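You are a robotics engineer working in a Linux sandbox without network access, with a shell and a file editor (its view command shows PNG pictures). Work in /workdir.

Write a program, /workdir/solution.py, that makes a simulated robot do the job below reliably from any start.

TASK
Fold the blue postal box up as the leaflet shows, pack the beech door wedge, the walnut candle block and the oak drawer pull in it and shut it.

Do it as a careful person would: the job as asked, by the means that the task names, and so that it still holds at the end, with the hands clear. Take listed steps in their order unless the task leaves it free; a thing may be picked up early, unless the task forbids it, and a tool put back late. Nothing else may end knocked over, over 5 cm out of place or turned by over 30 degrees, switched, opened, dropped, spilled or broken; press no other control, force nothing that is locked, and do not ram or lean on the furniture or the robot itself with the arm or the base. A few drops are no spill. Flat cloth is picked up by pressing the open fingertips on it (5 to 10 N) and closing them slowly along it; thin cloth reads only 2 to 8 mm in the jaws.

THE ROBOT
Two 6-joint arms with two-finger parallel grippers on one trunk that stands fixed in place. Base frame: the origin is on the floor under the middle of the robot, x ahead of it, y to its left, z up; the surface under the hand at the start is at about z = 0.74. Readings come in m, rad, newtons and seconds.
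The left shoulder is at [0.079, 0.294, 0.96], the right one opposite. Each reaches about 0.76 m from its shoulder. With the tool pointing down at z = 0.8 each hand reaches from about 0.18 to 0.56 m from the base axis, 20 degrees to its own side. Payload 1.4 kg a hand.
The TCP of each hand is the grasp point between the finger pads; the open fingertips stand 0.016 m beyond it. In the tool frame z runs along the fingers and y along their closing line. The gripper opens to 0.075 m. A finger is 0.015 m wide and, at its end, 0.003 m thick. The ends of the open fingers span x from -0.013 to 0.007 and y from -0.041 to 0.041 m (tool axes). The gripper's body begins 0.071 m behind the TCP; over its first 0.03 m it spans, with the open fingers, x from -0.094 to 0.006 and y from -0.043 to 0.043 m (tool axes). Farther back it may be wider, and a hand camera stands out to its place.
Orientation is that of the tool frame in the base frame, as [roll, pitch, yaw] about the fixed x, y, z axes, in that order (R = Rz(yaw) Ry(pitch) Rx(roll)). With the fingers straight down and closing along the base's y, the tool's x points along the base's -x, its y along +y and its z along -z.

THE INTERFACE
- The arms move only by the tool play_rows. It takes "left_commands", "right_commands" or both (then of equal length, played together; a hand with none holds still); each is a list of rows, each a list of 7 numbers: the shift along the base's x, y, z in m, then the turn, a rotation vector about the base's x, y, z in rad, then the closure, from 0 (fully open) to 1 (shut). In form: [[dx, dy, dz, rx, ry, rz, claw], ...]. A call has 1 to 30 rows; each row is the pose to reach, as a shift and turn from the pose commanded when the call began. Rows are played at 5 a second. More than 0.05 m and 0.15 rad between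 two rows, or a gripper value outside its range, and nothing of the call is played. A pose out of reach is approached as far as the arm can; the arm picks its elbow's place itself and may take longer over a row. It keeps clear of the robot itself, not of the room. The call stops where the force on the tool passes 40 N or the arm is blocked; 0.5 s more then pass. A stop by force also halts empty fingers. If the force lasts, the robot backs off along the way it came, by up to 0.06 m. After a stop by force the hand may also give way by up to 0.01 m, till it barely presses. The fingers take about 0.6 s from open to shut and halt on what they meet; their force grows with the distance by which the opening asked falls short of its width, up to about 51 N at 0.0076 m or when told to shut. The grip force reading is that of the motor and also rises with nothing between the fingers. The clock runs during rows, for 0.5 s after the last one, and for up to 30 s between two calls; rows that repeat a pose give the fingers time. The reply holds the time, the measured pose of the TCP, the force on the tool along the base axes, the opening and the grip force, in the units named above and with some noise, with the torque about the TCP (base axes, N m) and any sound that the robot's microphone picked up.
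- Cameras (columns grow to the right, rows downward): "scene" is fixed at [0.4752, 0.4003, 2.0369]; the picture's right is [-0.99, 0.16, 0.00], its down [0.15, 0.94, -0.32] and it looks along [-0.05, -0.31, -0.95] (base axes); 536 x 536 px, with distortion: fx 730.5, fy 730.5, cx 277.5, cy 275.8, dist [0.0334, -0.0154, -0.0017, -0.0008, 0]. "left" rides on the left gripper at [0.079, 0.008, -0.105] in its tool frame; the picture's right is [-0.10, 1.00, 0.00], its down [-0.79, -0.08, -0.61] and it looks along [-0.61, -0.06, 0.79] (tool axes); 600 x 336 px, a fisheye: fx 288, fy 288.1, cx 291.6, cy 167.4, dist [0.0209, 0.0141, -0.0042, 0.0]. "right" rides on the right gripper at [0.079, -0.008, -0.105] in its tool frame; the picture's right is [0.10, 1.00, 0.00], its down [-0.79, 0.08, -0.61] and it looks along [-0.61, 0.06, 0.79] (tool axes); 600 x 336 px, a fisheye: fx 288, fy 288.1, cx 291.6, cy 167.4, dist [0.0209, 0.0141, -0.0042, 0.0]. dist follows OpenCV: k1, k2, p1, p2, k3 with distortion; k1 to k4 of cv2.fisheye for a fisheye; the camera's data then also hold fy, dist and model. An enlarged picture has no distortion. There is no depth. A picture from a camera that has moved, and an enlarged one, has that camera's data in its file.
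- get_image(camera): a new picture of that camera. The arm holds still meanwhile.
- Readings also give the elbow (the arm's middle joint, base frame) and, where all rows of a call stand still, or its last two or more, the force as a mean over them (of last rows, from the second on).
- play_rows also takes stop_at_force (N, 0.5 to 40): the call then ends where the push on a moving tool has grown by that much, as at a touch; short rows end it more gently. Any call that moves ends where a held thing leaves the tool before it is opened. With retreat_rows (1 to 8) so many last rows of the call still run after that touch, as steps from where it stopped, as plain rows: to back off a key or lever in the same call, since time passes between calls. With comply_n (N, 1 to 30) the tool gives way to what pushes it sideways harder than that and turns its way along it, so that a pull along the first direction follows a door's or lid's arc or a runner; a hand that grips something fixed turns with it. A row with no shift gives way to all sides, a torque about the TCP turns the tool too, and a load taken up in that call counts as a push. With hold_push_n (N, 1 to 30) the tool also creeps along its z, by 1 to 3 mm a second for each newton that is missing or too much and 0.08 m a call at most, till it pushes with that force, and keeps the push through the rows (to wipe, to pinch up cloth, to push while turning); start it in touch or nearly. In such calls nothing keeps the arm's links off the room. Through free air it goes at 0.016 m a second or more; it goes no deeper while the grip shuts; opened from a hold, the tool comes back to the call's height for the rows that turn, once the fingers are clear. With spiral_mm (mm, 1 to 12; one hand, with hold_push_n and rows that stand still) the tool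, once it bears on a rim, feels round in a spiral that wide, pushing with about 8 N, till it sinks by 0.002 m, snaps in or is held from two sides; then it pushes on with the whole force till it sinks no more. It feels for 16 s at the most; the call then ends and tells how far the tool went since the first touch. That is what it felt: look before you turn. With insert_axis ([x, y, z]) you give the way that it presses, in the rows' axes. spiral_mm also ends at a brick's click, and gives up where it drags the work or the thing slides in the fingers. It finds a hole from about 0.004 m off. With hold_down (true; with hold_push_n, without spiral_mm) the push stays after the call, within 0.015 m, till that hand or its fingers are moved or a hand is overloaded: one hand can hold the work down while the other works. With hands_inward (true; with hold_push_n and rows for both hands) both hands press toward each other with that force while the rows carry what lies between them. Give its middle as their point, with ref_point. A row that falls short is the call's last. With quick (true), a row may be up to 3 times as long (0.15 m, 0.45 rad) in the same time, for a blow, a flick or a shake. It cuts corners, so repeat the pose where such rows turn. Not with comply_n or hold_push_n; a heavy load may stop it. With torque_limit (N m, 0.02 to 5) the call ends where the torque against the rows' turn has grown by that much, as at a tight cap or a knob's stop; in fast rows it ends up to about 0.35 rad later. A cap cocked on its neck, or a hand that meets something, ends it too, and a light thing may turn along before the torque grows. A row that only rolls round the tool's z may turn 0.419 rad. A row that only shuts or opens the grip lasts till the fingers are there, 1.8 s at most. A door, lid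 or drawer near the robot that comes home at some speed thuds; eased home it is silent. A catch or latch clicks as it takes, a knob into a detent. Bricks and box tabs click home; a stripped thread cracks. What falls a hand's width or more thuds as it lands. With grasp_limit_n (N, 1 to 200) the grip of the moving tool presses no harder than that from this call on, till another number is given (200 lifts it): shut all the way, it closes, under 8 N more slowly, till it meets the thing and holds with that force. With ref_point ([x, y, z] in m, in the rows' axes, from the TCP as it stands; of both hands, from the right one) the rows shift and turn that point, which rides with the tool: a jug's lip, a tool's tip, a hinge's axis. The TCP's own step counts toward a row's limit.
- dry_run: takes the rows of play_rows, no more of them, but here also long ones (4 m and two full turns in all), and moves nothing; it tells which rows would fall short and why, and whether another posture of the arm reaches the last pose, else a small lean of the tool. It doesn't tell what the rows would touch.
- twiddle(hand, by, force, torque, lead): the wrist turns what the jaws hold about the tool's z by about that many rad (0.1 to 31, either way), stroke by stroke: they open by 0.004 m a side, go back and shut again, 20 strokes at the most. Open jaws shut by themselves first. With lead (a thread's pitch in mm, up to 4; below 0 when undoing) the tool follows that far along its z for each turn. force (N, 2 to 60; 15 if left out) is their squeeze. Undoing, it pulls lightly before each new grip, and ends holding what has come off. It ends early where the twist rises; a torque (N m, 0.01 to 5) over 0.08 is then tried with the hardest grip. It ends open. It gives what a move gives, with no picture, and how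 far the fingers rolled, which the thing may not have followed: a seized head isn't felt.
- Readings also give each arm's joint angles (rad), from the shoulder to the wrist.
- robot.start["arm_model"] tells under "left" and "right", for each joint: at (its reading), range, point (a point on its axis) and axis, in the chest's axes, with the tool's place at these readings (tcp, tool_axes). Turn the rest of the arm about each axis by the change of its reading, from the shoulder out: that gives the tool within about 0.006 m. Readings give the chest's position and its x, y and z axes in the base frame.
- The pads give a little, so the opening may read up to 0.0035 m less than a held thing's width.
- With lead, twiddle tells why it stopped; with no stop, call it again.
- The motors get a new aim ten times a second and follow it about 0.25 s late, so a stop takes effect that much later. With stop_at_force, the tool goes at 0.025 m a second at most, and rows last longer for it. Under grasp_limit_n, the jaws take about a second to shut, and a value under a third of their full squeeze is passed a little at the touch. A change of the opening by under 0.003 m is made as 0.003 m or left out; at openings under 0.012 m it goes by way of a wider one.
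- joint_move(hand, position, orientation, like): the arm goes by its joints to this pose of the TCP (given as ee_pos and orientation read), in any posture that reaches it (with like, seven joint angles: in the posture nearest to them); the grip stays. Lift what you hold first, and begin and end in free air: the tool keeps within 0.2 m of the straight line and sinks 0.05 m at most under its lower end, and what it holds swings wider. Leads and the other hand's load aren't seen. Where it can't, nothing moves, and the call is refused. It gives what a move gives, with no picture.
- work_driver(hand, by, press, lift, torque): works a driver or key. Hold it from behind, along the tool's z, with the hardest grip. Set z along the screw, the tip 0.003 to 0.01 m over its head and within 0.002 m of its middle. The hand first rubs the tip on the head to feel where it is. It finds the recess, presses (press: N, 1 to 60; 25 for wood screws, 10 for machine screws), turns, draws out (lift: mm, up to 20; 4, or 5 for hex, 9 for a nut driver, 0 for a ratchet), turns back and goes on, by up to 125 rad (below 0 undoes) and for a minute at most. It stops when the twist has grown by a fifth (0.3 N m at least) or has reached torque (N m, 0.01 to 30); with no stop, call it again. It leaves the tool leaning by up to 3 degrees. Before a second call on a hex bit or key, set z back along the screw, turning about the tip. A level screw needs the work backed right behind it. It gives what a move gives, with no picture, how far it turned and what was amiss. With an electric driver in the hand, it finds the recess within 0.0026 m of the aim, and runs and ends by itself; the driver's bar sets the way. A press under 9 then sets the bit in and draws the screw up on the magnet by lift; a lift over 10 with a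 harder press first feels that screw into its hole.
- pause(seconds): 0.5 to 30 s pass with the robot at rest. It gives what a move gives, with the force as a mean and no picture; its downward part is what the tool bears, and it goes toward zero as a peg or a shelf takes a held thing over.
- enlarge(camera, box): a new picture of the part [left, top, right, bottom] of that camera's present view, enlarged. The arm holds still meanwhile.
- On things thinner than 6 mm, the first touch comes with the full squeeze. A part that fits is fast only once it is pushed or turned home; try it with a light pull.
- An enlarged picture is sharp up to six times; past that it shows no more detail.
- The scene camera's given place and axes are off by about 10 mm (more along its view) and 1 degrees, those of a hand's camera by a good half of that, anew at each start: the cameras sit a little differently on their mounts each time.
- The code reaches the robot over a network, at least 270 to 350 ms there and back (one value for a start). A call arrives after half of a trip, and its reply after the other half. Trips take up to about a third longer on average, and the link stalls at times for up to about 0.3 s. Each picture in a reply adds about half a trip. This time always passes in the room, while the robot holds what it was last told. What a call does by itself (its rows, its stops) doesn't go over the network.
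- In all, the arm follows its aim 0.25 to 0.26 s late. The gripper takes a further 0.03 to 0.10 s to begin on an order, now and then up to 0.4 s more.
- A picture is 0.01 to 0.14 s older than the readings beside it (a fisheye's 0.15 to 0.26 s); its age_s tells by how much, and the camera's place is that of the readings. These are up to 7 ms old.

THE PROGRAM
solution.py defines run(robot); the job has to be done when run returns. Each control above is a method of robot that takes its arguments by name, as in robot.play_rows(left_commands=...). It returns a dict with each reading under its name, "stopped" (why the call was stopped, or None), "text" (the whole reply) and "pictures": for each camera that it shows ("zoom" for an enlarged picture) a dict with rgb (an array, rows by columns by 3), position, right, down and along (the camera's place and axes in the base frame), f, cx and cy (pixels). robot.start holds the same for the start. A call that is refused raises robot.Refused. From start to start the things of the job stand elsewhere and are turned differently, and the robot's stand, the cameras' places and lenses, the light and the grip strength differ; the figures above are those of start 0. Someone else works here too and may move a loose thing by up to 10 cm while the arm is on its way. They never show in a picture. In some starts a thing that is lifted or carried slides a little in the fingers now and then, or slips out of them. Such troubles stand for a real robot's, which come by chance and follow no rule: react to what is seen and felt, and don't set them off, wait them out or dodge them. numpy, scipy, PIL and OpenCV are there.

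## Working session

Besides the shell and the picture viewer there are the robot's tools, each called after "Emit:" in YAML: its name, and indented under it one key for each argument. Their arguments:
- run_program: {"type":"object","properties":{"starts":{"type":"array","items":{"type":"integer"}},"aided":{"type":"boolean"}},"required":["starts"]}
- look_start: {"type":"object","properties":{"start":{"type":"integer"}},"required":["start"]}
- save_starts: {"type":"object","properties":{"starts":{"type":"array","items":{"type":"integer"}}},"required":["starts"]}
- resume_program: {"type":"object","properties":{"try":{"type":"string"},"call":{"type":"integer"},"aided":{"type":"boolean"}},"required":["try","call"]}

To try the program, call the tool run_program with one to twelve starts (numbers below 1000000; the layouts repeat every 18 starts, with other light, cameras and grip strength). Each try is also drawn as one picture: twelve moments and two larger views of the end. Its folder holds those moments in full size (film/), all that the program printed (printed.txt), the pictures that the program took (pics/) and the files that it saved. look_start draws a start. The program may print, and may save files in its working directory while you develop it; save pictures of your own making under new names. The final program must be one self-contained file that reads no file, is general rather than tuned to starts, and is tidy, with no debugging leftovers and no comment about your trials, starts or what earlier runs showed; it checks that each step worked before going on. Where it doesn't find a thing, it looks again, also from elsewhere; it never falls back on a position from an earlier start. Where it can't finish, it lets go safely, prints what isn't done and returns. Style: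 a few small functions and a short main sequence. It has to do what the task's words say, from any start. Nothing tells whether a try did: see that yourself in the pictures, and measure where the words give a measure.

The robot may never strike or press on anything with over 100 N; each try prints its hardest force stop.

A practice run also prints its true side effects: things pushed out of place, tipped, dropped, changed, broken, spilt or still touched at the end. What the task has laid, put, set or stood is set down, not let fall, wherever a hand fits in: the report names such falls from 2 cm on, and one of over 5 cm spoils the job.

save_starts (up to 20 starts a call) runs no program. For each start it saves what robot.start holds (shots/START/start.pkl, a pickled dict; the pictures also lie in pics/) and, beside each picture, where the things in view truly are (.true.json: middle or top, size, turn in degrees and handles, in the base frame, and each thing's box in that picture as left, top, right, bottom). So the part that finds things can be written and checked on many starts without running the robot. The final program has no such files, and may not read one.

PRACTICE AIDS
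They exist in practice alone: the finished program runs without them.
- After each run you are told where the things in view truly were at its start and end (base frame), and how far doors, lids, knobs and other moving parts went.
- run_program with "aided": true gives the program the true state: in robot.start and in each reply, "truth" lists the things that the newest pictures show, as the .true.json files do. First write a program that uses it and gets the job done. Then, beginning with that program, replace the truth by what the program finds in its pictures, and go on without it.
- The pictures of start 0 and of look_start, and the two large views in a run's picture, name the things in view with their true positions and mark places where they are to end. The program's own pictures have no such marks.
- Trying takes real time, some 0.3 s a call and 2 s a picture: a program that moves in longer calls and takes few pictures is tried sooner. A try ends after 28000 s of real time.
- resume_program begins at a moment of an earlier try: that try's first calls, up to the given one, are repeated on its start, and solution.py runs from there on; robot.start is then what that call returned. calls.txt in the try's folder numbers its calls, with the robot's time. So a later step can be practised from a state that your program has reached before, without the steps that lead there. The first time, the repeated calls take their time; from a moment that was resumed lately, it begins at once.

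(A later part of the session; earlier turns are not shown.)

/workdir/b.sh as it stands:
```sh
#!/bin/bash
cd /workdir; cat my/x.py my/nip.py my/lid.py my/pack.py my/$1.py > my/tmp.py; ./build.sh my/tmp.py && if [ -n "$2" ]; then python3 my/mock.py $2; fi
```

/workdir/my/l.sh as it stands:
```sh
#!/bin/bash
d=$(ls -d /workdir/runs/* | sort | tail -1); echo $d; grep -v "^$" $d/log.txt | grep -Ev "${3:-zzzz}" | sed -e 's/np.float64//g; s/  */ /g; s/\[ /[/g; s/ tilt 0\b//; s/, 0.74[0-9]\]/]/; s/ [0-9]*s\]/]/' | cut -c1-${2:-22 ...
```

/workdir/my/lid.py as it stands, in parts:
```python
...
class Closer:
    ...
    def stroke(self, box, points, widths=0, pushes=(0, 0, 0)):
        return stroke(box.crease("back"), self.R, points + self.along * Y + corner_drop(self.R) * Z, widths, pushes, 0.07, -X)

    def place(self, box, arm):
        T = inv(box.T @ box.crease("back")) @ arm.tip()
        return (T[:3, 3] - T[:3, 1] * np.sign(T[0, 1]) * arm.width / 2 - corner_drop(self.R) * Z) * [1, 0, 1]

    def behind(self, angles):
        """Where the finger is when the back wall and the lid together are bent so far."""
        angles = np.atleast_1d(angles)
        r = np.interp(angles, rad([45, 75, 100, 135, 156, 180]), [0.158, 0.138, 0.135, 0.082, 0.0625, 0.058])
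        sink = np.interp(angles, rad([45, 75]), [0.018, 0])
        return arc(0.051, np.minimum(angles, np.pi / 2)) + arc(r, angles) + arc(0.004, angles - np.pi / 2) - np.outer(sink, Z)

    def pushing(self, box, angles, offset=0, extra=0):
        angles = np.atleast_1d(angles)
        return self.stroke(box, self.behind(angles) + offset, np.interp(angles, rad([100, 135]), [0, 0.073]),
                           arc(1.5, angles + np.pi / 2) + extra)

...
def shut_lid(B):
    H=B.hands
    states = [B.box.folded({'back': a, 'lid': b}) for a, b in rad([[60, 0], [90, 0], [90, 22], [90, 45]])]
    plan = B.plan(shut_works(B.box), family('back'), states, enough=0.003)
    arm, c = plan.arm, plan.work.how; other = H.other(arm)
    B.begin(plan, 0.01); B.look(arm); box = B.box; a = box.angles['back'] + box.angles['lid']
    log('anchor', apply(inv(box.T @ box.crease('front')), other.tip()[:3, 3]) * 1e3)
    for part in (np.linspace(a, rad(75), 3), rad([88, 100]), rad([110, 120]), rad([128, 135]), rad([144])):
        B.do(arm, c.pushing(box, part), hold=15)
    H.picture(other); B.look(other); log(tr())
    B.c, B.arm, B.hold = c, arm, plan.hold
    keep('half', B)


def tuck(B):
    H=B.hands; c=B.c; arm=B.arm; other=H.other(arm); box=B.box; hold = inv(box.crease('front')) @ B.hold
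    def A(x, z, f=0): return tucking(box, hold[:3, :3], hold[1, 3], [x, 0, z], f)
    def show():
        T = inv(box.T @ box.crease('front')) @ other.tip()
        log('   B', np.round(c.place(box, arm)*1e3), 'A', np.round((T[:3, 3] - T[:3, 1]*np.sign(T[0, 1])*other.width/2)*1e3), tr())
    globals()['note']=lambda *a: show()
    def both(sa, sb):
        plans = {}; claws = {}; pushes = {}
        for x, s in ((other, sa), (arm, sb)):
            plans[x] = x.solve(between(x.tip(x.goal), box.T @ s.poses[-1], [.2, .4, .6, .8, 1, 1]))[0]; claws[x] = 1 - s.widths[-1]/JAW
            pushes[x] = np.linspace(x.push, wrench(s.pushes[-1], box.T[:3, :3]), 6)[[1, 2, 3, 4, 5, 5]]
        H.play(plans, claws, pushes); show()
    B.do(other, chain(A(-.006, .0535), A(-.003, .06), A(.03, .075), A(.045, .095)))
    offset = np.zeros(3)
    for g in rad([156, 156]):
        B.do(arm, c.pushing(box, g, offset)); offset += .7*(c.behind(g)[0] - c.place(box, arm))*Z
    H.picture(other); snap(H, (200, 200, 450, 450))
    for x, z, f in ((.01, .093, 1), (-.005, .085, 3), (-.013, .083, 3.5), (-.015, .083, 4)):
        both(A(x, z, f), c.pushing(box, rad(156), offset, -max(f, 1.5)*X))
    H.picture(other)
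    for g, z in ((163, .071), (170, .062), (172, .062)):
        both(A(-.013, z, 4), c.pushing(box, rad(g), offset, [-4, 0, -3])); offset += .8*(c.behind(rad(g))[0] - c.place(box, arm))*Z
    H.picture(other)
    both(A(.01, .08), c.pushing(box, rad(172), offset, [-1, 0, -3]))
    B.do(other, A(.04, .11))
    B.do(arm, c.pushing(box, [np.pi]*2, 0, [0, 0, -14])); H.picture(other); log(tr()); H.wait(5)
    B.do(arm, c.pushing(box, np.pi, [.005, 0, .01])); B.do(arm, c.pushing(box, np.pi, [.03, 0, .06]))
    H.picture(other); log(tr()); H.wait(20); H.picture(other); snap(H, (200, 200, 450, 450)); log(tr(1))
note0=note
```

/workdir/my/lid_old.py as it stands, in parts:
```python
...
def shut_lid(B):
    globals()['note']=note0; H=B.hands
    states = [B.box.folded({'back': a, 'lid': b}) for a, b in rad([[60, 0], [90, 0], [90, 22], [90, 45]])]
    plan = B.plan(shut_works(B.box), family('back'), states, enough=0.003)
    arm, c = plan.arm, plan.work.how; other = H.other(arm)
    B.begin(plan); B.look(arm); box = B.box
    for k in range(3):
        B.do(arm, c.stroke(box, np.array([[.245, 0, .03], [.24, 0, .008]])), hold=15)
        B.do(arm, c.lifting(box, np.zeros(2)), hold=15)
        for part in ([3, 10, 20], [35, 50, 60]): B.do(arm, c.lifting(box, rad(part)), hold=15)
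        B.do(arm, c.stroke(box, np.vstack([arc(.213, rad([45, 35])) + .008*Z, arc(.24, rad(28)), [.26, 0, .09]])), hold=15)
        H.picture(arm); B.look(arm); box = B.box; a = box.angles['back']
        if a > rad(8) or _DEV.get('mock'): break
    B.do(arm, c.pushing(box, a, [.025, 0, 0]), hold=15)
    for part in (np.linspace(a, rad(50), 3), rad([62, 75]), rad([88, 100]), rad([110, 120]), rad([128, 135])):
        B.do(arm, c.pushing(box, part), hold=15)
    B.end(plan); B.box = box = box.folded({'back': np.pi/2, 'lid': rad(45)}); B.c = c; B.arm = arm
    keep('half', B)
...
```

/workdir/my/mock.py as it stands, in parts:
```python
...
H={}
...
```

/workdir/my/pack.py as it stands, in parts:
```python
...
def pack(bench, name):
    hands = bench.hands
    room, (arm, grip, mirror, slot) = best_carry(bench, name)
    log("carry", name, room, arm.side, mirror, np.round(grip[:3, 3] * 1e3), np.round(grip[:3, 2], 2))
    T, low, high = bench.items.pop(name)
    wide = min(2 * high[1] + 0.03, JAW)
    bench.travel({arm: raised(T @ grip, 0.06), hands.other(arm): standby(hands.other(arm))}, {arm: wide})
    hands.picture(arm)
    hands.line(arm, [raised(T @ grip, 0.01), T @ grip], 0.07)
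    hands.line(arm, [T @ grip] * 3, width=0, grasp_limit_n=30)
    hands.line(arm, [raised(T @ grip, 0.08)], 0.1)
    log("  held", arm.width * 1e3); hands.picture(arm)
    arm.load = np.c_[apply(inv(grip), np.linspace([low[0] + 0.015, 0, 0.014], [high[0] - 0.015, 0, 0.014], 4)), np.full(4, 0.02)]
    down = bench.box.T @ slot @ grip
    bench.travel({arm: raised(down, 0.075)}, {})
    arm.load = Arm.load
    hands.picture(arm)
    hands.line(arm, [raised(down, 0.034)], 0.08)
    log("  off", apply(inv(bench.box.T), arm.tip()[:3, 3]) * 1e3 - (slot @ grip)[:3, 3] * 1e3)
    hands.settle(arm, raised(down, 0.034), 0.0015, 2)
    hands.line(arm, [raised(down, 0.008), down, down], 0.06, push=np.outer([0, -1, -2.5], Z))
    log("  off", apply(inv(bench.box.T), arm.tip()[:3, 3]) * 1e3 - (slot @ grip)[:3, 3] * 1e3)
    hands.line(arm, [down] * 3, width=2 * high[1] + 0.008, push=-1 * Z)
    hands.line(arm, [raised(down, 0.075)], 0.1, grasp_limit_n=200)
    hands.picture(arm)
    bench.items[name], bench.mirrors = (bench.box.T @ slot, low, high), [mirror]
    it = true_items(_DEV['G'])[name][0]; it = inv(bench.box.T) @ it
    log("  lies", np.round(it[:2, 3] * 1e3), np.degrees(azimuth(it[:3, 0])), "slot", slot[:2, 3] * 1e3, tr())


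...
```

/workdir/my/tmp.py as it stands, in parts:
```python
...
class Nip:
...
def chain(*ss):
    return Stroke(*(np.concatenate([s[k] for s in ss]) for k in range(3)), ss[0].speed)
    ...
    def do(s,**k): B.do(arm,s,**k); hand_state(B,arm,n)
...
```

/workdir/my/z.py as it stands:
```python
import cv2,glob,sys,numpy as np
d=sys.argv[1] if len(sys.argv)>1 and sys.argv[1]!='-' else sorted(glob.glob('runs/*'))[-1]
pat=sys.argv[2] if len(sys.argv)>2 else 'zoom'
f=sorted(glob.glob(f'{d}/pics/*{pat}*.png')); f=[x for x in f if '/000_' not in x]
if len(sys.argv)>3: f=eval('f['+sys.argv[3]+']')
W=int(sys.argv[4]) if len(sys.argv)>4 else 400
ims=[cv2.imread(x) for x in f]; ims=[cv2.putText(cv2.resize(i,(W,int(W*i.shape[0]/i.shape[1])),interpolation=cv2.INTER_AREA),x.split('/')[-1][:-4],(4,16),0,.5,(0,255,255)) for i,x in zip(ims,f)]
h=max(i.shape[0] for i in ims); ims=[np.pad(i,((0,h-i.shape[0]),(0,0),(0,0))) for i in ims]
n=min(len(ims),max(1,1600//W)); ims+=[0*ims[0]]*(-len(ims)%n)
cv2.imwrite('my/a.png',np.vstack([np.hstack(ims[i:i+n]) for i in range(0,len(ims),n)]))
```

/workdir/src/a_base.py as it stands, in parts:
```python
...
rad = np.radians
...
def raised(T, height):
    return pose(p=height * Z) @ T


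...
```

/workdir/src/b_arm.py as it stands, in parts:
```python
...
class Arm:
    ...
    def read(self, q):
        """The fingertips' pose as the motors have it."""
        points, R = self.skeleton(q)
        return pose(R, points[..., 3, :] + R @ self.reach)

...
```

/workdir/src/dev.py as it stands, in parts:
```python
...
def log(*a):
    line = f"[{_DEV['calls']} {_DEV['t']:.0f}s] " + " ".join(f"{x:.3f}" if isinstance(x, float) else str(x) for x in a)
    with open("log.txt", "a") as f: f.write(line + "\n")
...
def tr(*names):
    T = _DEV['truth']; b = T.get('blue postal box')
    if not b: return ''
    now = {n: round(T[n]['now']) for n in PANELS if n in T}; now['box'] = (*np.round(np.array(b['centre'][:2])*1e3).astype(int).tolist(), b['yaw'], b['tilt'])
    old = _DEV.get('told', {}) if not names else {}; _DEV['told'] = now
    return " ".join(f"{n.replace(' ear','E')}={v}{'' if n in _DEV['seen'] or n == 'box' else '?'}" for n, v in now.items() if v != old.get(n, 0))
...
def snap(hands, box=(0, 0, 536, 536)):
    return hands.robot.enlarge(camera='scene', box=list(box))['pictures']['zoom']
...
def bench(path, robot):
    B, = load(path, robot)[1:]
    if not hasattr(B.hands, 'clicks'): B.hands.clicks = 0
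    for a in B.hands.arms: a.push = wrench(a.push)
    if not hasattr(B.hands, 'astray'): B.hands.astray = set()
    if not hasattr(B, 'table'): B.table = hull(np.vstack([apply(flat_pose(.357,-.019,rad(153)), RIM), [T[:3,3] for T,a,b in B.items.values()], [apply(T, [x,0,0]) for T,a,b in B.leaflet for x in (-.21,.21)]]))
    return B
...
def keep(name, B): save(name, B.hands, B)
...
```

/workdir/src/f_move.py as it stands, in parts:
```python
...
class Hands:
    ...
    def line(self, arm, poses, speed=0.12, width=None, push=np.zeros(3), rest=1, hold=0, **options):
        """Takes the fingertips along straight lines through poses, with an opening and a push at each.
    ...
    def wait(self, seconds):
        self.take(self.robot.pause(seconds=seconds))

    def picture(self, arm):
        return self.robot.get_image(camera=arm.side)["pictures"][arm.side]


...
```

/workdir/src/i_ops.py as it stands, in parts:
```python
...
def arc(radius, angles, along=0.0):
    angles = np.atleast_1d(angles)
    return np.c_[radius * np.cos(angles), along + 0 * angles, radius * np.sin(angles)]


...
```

Emit:
resume_program:
  try: "048_start6"
  call: 355
  aided: true

```text
start 6: the program ran to its end; ended at 1074 s after 83 calls; force stops 1, the hardest at 40 N; side effects: post box lid is still touched; picture: runs/051_start6/film.png
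truly, at the start (base frame, m): blue postal box middle [0.357, -0.019, 0.741], turned 153.0 degrees; beech door wedge middle [0.608, 0.043, 0.754], turned 100.0 degrees; blue postal box inside top [0.356, -0.02, 0.743], turned 153.0 degrees; walnut candle block middle [0.675, -0.045, 0.754], turned 155.0 degrees; oak drawer pull middle [0.562, 0.226, 0.754], turned 47.0 degrees; blue postal box right front ear middle [0.305, 0.128, 0.741], turned to -0.0 degrees (shut 90.0, open 0.0); blue postal box front wall middle [0.405, 0.077, 0.741], turned to -0.0 degrees (shut 90.0, open 0.0); blue postal box wall top middle [0.418, 0.103, 0.741], turned to -0.0 degrees (shut 90.0, open 0.0); blue postal box right side middle [0.256, 0.032, 0.741], turned to 0.0 degrees (shut 90.0, open 0.0); blue postal box inner wall middle [0.431, 0.128, 0.741], turned to -0.0 degrees (shut 90.0, open 0.0); blue postal box back wall middle [0.308, -0.115, 0.741], turned to -0.0 degrees (shut 90.0, open 0.0); blue postal box lid middle [0.262, -0.206, 0.741], turned to 0.0 degrees (shut 90.0, open 0.0); blue postal box left back ear middle [0.409, -0.165, 0.741], turned to 0.0 degrees (shut 90.0, open 0.0); blue postal box left lid wing middle [0.352, -0.254, 0.741], turned to 0.0 degrees (shut 90.0, open 0.0); blue postal box right back ear middle [0.209, -0.064, 0.741], turned to 0.0 degrees (shut 90.0, open 0.0); blue postal box right lid wing middle [0.17, -0.163, 0.741], turned to 0.0 degrees (shut 90.0, open 0.0)
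truly, at the end (base frame, m): blue postal box middle [0.409, 0.105, 0.741], turned 179.0 degrees; beech door wedge middle [0.452, 0.115, 0.757], turned 88.0 degrees; blue postal box inside top [0.409, 0.103, 0.743], turned 179.0 degrees; walnut candle block middle [0.399, 0.075, 0.757], turned 177.0 degrees; oak drawer pull middle [0.356, 0.119, 0.757], turned -91.0 degrees; blue postal box lid middle [0.407, 0.041, 0.853], turned to 56.5 degrees (shut 90.0, open 0.0); blue postal box right lid wing middle [0.329, 0.061, 0.846], turned to 100.7 degrees (shut 90.0, open 0.0); blue postal box back wall middle [0.407, 0.012, 0.765], turned to 64.6 degrees (shut 90.0, open 0.0); blue postal box right back ear middle [0.349, 0.027, 0.767], turned to 88.5 degrees (shut 90.0, open 0.0); blue postal box wall top middle [0.411, 0.183, 0.793], turned to 80.9 degrees (shut 90.0, open 0.0); blue postal box front wall middle [0.411, 0.186, 0.767], turned to 89.5 degrees (shut 90.0, open 0.0); blue postal box inner wall middle [0.41, 0.179, 0.768], turned to 98.2 degrees (shut 90.0, open 0.0); blue postal box left back ear middle [0.465, 0.024, 0.767], turned to 89.0 degrees (shut 90.0, open 0.0); blue postal box left lid wing middle [0.486, 0.057, 0.846], turned to 101.7 degrees (shut 90.0, open 0.0); blue postal box lid flap middle [0.409, 0.095, 0.933], turned to 15.9 degrees (shut 90.0, open 0.0); blue postal box right side middle [0.322, 0.107, 0.767], turned to 89.1 degrees (shut 90.0, open 0.0)
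truly, parts that move: blue postal box right front ear turns from 90 (shut) to 0 (open) degrees: -0 at the start, -0 to 90.8 on the way, 89.6 at the end; blue postal box front wall turns from 90 (shut) to 0 (open) degrees: -0 at the start, -0 to 90.5 on the way, 89.5 at the end; blue postal box wall top turns from 90 (shut) to 0 (open) degrees: -0 at the start, -0 to 81.1 on the way, 80.9 at the end; blue postal box right side turns from 90 (shut) to 0 (open) degrees: 0 at the start, 0 to 89.9 on the way, 89.1 at the end; blue postal box inner wall turns from 90 (shut) to 0 (open) degrees: -0 at the start, -0 to 98.2 on the way, 98.2 at the end; blue postal box back wall turns from 90 (shut) to 0 (open) degrees: -0 at the start, -0.4 to 91.2 on the way, 64.6 at the end; blue postal box lid turns from 90 (shut) to 0 (open) degrees: 0 at the start, -0.3 to 91.1 on the way, 56.5 at the end; blue postal box left back ear turns from 90 (shut) to 0 (open) degrees: 0 at the start, 0 to 106.3 on the way, 89 at the end
```

```bash
cd /workdir && my/l.sh 60 200 "route"; python3 my/z.py - left " -7:" 400
```

```text
/workdir/runs/051_start6
[355] front=90 rim=81 inner=98 back=38 flap=52 side+=90 wing+=101? backE+=92 frontE+=90? side-=89 wing-=102? backE-=94 frontE-=90 box=(408, 89, 179.0, 0)
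[355] carry oak 0.008 left -1 [2. -0. 5.] [0.17 -0. -0.98]
[360] held 21.300
[364] off [1.212 0.08 32.917]
[367] off [5.261 -4.557 -3.198]
[370] lies [54. -9.] 91.020 slot [51. -5.] side+=89
[370] carry beech 0.002 left -1 [-23. -2. 11.] [-0.64 -0.13 -0.75]
[375] held 31.500
[379] off [2.436 -0.307 32.903]
[381] off [6.249 -3.957 -3.803]
[384] lies [-43. -8.] -90.980 slot [-44. -5.] box=(408, 88, 179.0, 0)
[384] draw walnut [-0.1 0.173 0. ] 0.020 left [0.6 -0.6 -0.53] [-0.74 -0.67 -0.07]
[390] moved [-101.35 170.388 0. ] {'name': 'walnut candle block', 'centre': [0.573, 0.125, 0.754], 'size': [0.054, 0.054, 0.028], 'yaw': 154.0, 'tilt': 0, 'foot_top_z': [0.74, 0.768]}
[390] carry walnut 0.008 left -1 [-4. 0. 6.] [-0.34 0. -0.94]
[395] held 53.600
[399] off [0.647 -1.482 33.336]
[402] off [5.757 -5.207 -0.889]
[405] lies [9. 32.] -0.980 slot [6. 35.] 
[405] CHECKPOINT packed call 405
[405] plan ['back'] 0.018 right 0.0s p[30. 289. 109.] cam 0 lean 31 to 90 HOLD p[-0. -80. 52.] cam -0 lean 32 to -90
[407] anchor [0.267 6.235 48.121]
[408] at [28 130 186] off [-2 -4 3] w0 lid=4 frontE+=91
[409] at [30 61 186] off [0 -1 0] w0 lid=9
[410] at [30 49 137] off [0 -1 2] w41 back=91 lid=28
[411] at [31 53 97] off [1 -5 3] w73 lid=44
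[412] at [30 51 85] off [0 -4 5] w73 lid=51
[413] 
[413] CHECKPOINT half call 413
[414] B [-62. -0. 103.] A [43. -1. 95.] 
[415] B [-61. -0. 91.] A [44. -1. 96.] back=90 lid=57
[416] B [-61. -0. 91.] A [44. -1. 96.] 
[419] B [-63. -0. 92.] A [6. 1. 96.] back=91 lid=56 backE+=94 box=(408, 89, 179.0, 0)
[420] B [-64. -0. 92.] A [-8. 2. 88.] lid=55 flap=62 box=(409, 89, 179.0, 0)
[421] B [-64. -0. 93.] A [-13. 1. 83.] flap=73 box=(409, 90, 179.0, 0)
[422] B [-64. -0. 94.] A [-15. 1. 82.] lid=54 flap=77
[424] B [-66. -0. 92.] A [-19. -1. 76.] flap=88 frontE+=90 box=(410, 94, 178.0, 0)
[425] B [-71. -0. 91.] A [-21. -2. 69.] lid=52 flap=96 backE+=102 box=(412, 100, 178.0, 0)
[426] B [-82. -0. 91.] A [-21. -4. 69.] lid=47 flap=110 backE+=110 box=(416, 115, 178.0, 0)
[428] TEXT ['stopped in row 6 (right hand): the force on the tool passed its limit at 40 N (the readings are from after the stop); the commanded pose is now the measured one']
[428] B [-85. -0. 103.] A [-2. -4. 80.] lid=46 flap=86 backE+=106 backE-=106 box=(417, 120, 178.0, 0)
[429] B [-85. -0. 104.] A [38. 0. 107.] lid=45 flap=61 backE+=102 backE-=102 box=(417, 121, 178.0, 0)
[430] B [-69. -0. 48.] A [47. 0. 104.] back=88 lid=91 flap=-2 backE+=90 backE-=89 box=(415, 114, 178.0, 0)
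[431] 
[433] B [-56. -0. 56.] A [47. -1. 105.] back=87 lid=89 flap=16 backE+=89 box=(409, 104, 179.0, 0)
[434] B [-25. -0. 99.] A [47. -1. 105.] back=66 lid=56 backE+=88
[435] 
[438] front=90 rim=81 inner=98 back=65 lid=56 flap=16 side+=89? wing+=101 backE+=88 frontE+=90? side-=89? wing-=102 backE-=89 frontE-=90 box=(409, 105, 179.0, 0)
[438] CHECKPOINT shut call 438
```

```bash
cd /workdir && python3 - <<'E'
s=open('my/pack.py').read()
s=s.replace("[raised(down, 0.008), down, down], 0.06, push=np.outer([0, -1, -2.5], Z))","[raised(down, 0.004), raised(down, -0.004)], 0.05)")
s=s.replace("hands.line(arm, [down] * 3, width=2 * high[1] + 0.008, push=-1 * Z)","hands.line(arm, [raised(down, -0.004)] * 3, width=2 * high[1] + 0.008)")
open('my/pack.py','w').write(s)
s=open('my/lid.py').read()
s=s.replace("r = np.interp(angles, rad([45, 75, 100, 135, 156, 180]), [0.158, 0.138, 0.135, 0.082, 0.0625, 0.058])","r = np.interp(angles, rad([45, 75, 100, 135, 145, 180]), [0.158, 0.138, 0.135, 0.074, 0.061, 0.058])")
s=s.replace("arc(1.5, angles + np.pi / 2) + extra)","arc(np.interp(angles, rad([110, 135]), [1.5, 0]), angles + np.pi / 2) + extra)")
s=s.replace("rad([128, 135]), rad([144])):","rad([128, 135])):")
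a=s.index("    B.do(other, chain(A(-.006, .0535)"); b=s.index("note0=note")
s=s[:a]+'''    def Bs(x, z, offset=0, push=(0, 0, 0)): return c.stroke(box, np.array([x, 0, z]) + offset, .073, push)
    offset = np.zeros(3)
    for k, (x, z) in enumerate(((-.047, .096), (-.048, .086), (-.05, .0815))):
        if k == 1: B.do(other, chain(A(-.006, .0535), A(-.003, .06), A(.03, .075), A(.045, .095)))
        B.do(arm, Bs(x, z, offset), hold=15 * (k == 0)); offset += .7*([x, 0, z] - c.place(box, arm))
    H.picture(other); snap(H, (200, 200, 450, 450))
    for x, z, f in ((.01, .093, 1), (-.005, .085, 3), (-.013, .083, 3.5), (-.014, .083, 4)):
        both(A(x, z, f), Bs(-.061, .0815, offset * Z, -f*X)); offset += .6*(.0815 - c.place(box, arm)[2])*Z
    H.picture(other)
    for za, zb, f in ((.072, .077, 1), (.061, .072, 2), (.061, .066, 5), (.061, .063, 8), (.061, .063, 11)):
        both(A(-.013, za, 4), Bs(-.061, zb, offset * Z, [-4, 0, -f]))
        if c.place(box, arm)[2] < .066: break
    H.picture(other)
    both(A(.01, .08), Bs(-.059, .063, offset * Z, [-1, 0, -f]))
    B.do(other, A(.04, .11))
    B.do(arm, Bs(-.059, .054, 0, -14*Z)); H.picture(other); log(tr()); H.wait(5)
    B.do(arm, Bs(-.055, .065)); B.do(arm, Bs(-.02, .13))
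    H.picture(other); log(tr()); H.wait(20); H.picture(other); snap(H, (200, 200, 450, 450)); log(tr(1))
'''+s[b:]
open('my/lid.py','w').write(s)
E
cat > my/e23.py <<'E'
def main(robot):
    B=bench('/workdir/runs/051_start6/ck_packed.pkl',robot); log(tr(1)); H=B.hands
    B.items={}
    shut_lid(B); tuck(B); keep('shut',B)
E
./b.sh e23 60 | grep "Trace\|Error\|plan" | cut -c1-160 | head -12
```

```text
[405 993s] plan ['back'] 0.018 right 0.0s p[ 30. 289. 109.] cam 0 lean 31 to 90 HOLD p[ -0. -80.  52.] cam -0 lean 32 to -90
```

Emit:
resume_program:
  try: "051_start6"
  call: 405
  aided: true

```text
start 6: the program ran to its end; ended at 1078 s after 35 calls; force stops 0; side effects: none; picture: runs/052_start6/film.png
truly, at the start (base frame, m): blue postal box middle [0.357, -0.019, 0.741], turned 153.0 degrees; beech door wedge middle [0.608, 0.043, 0.754], turned 100.0 degrees; blue postal box inside top [0.356, -0.02, 0.743], turned 153.0 degrees; walnut candle block middle [0.675, -0.045, 0.754], turned 155.0 degrees; oak drawer pull middle [0.562, 0.226, 0.754], turned 47.0 degrees; blue postal box right front ear middle [0.305, 0.128, 0.741], turned to -0.0 degrees (shut 90.0, open 0.0); blue postal box front wall middle [0.405, 0.077, 0.741], turned to -0.0 degrees (shut 90.0, open 0.0); blue postal box wall top middle [0.418, 0.103, 0.741], turned to -0.0 degrees (shut 90.0, open 0.0); blue postal box right side middle [0.256, 0.032, 0.741], turned to 0.0 degrees (shut 90.0, open 0.0); blue postal box inner wall middle [0.431, 0.128, 0.741], turned to -0.0 degrees (shut 90.0, open 0.0); blue postal box back wall middle [0.308, -0.115, 0.741], turned to -0.0 degrees (shut 90.0, open 0.0); blue postal box lid middle [0.262, -0.206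, 0.741], turned to 0.0 degrees (shut 90.0, open 0.0); blue postal box left back ear middle [0.409, -0.165, 0.741], turned to 0.0 degrees (shut 90.0, open 0.0); blue postal box left lid wing middle [0.352, -0.254, 0.741], turned to 0.0 degrees (shut 90.0, open 0.0); blue postal box right back ear middle [0.209, -0.064, 0.741], turned to 0.0 degrees (shut 90.0, open 0.0); blue postal box right lid wing middle [0.17, -0.163, 0.741], turned to 0.0 degrees (shut 90.0, open 0.0)
truly, at the end (base frame, m): blue postal box middle [0.408, 0.09, 0.741], turned 178.0 degrees; blue postal box wall top middle [0.41, 0.169, 0.793], turned to 80.8 degrees (shut 90.0, open 0.0); blue postal box back wall middle [0.406, 0.008, 0.767], turned to 87.7 degrees (shut 90.0, open 0.0); blue postal box right back ear middle [0.348, 0.014, 0.767], turned to 89.5 degrees (shut 90.0, open 0.0); blue postal box front wall middle [0.41, 0.172, 0.767], turned to 89.5 degrees (shut 90.0, open 0.0); blue postal box inner wall middle [0.41, 0.165, 0.768], turned to 98.3 degrees (shut 90.0, open 0.0); blue postal box lid middle [0.408, 0.083, 0.789], turned to 94.7 degrees (shut 90.0, open 0.0); blue postal box right front ear middle [0.353, 0.17, 0.767], turned to 89.6 degrees (shut 90.0, open 0.0); blue postal box right lid wing middle [0.33, 0.088, 0.77], turned to 101.2 degrees (shut 90.0, open 0.0); blue postal box right side middle [0.321, 0.093, 0.767], turned to 89.7 degrees (shut 90.0, open 0.0); blue postal box left side middle [0.495, 0.088, 0.767], turned to 89.7 degrees (shut 90.0, open 0.0); box leaflet middle [0.547, -0.325, 0.873], turned -130.0 degrees
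truly, parts that move: blue postal box right front ear turns from 90 (shut) to 0 (open) degrees: -0 at the start, -0 to 90.8 on the way, 89.6 at the end; blue postal box front wall turns from 90 (shut) to 0 (open) degrees: -0 at the start, -0 to 90.5 on the way, 89.5 at the end; blue postal box wall top turns from 90 (shut) to 0 (open) degrees: -0 at the start, -0 to 81.1 on the way, 80.8 at the end; blue postal box right side turns from 90 (shut) to 0 (open) degrees: 0 at the start, 0 to 89.8 on the way, 89.7 at the end; blue postal box inner wall turns from 90 (shut) to 0 (open) degrees: -0 at the start, -0 to 98.3 on the way, 98.3 at the end; blue postal box back wall turns from 90 (shut) to 0 (open) degrees: -0 at the start, -0 to 90.6 on the way, 87.7 at the end; blue postal box lid turns from 90 (shut) to 0 (open) degrees: 0 at the start, -0.1 to 94.8 on the way, 94.7 at the end; blue postal box left back ear turns from 90 (shut) to 0 (open) degrees: 0 at the start, 0 to 94.3 on the way, 89.6 at the end
```

```bash
cd /workdir && my/l.sh 60 200 "route"; python3 my/z.py - left " -7:" 400
```

```text
/workdir/runs/052_start6
[405] front=90 rim=81 inner=98 back=38 flap=52? side+=89 wing+=101 backE+=92 frontE+=90 side-=89 wing-=102? backE-=94 frontE-=90? box=(408, 88, 179.0, 0)
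[405] plan ['back'] 0.018 right 0.0s p[30. 289. 109.] cam 0 lean 31 to 90 HOLD p[-0. -80. 52.] cam -0 lean 32 to -90
[407] anchor [0.489 6.021 47.682]
[408] at [28 130 186] off [-2 -4 3] w0 lid=4 frontE+=91
[409] at [28 59 187] off [-2 -3 1] w0 back=90 lid=10
[410] at [30 53 133] off [0 1 2] w41 back=91 lid=28
[411] at [30 60 95] off [0 -3 6] w73 lid=41
[412] 
[412] CHECKPOINT half call 412
[413] B [-50. -0. 103.] A [-4. 5. 50.] lid=45
[414] B [-51. -0. 103.] A [44. -0. 95.] frontE+=90
[415] B [-51. -0. 90.] A [44. -0. 96.] lid=53
[416] B [-52. -0. 84.] A [44. -0. 96.] lid=58
[419] B [-61. -0. 80.] A [14. -0. 92.] lid=63 flap=64 box=(412, 94, 178.0, 0)
[420] B [-64. -0. 83.] A [-5. -1. 84.] lid=60 flap=98 box=(413, 97, 178.0, 0)
[421] B [-67. -0. 85.] A [-14. -1. 83.] lid=59 flap=116 box=(413, 100, 177.0, 0)
[422] B [-70. -0. 85.] A [-18. -2. 83.] flap=125 box=(413, 103, 177.0, 0)
[424] B [-73. -0. 80.] A [-19. -1. 73.] lid=64 flap=129
[425] B [-75. -0. 75.] A [-18. -1. 62.] back=90 lid=68
[426] B [-75. -0. 71.] A [-17. -1. 59.] back=91 lid=70 flap=128
[427] B [-75. -0. 69.] A [-15. -2. 56.] back=90 lid=71 flap=126 box=(413, 104, 177.0, 0)
[428] B [-75. -0. 67.] A [-14. -1. 55.] lid=74 flap=125
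[430] B [-60. -0. 48.] A [9. -2. 81.] back=88 lid=95 flap=85 side+=90 backE+=90 backE-=90 box=(411, 96, 178.0, 0)
[431] B [-60. -0. 48.] A [40. -0. 110.] box=(411, 95, 178.0, 0)
[432] B [-58. -0. 47.] A [40. -0. 110.] box=(410, 94, 178.0, 0)
[433] 
[435] B [-53. -0. 62.] A [40. -2. 112.] box=(408, 90, 178.0, 0)
[436] B [-20. -0. 130.] A [40. -2. 112.] 
[437] 
[440] front=90 rim=81 inner=98 back=88 lid=95 flap=85 side+=90 wing+=101 backE+=90 frontE+=90 side-=89? wing-=102? backE-=90 frontE-=90? box=(408, 90, 178.0, 0)
[440] CHECKPOINT shut call 440
```

```bash
cd /workdir && wc -l src/*.py my/x.py my/nip.py my/lid.py my/pack.py && cat b.sh && cat my/l.sh && cat my/off.py
```

```text
  101 src/a_base.py
  147 src/b_arm.py
   34 src/c_cam.py
  101 src/d_box.py
  110 src/dev.py
   80 src/e_see.py
  138 src/f_move.py
   55 src/g_shape.py
  156 src/h_plan.py
  304 src/i_ops.py
   86 src/j_job.py
    3 my/x.py
   52 my/nip.py
  132 my/lid.py
  112 my/pack.py
 1611 total
#!/bin/bash
cd /workdir; cat my/x.py my/nip.py my/lid.py my/pack.py my/$1.py > my/tmp.py; ./build.sh my/tmp.py && if [ -n "$2" ]; then python3 my/mock.py $2; fi
#!/bin/bash
d=$(ls -d /workdir/runs/* | sort | tail -1); echo $d; grep -v "^$" $d/log.txt | grep -Ev "${3:-zzzz}" | sed -e 's/np.float64//g; s/  */ /g; s/\[ /[/g; s/ tilt 0\b//; s/, 0.74[0-9]\]/]/; s/ [0-9]*s\]/]/' | cut -c1-${2:-220} | tail -${1:-40}
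"""offline: exec solution.py namespace, then a snippet"""
import os,sys,numpy as np
os.makedirs('/tmp/mock',exist_ok=True); os.chdir('/tmp/mock')
import glob
src=''.join(open(f).read() for f in sorted(glob.glob('/workdir/src/[a-z]_*.py')))+open('/workdir/src/dev.py').read()+''.join(open('/workdir/my/'+n+'.py').read() for n in ('x','nip','lid','pack'))
G={'__name__':'<run_path>'}; exec(compile(src,'solution.py','exec'),G)
G['log']=lambda *a:print(*[('%.3f'%x if isinstance(x,float) else x) for x in a]); G['publish']()
class R: start={}; Refused=Exception
G['ck']=lambda run,name:G['bench'](glob.glob('/workdir/runs/%03d_*'%run)[0]+'/ck_%s.pkl'%name,R())
exec(compile(open('/workdir/'+sys.argv[1]).read() if len(sys.argv)>1 else sys.stdin.read(),'snip','exec'),G)
```

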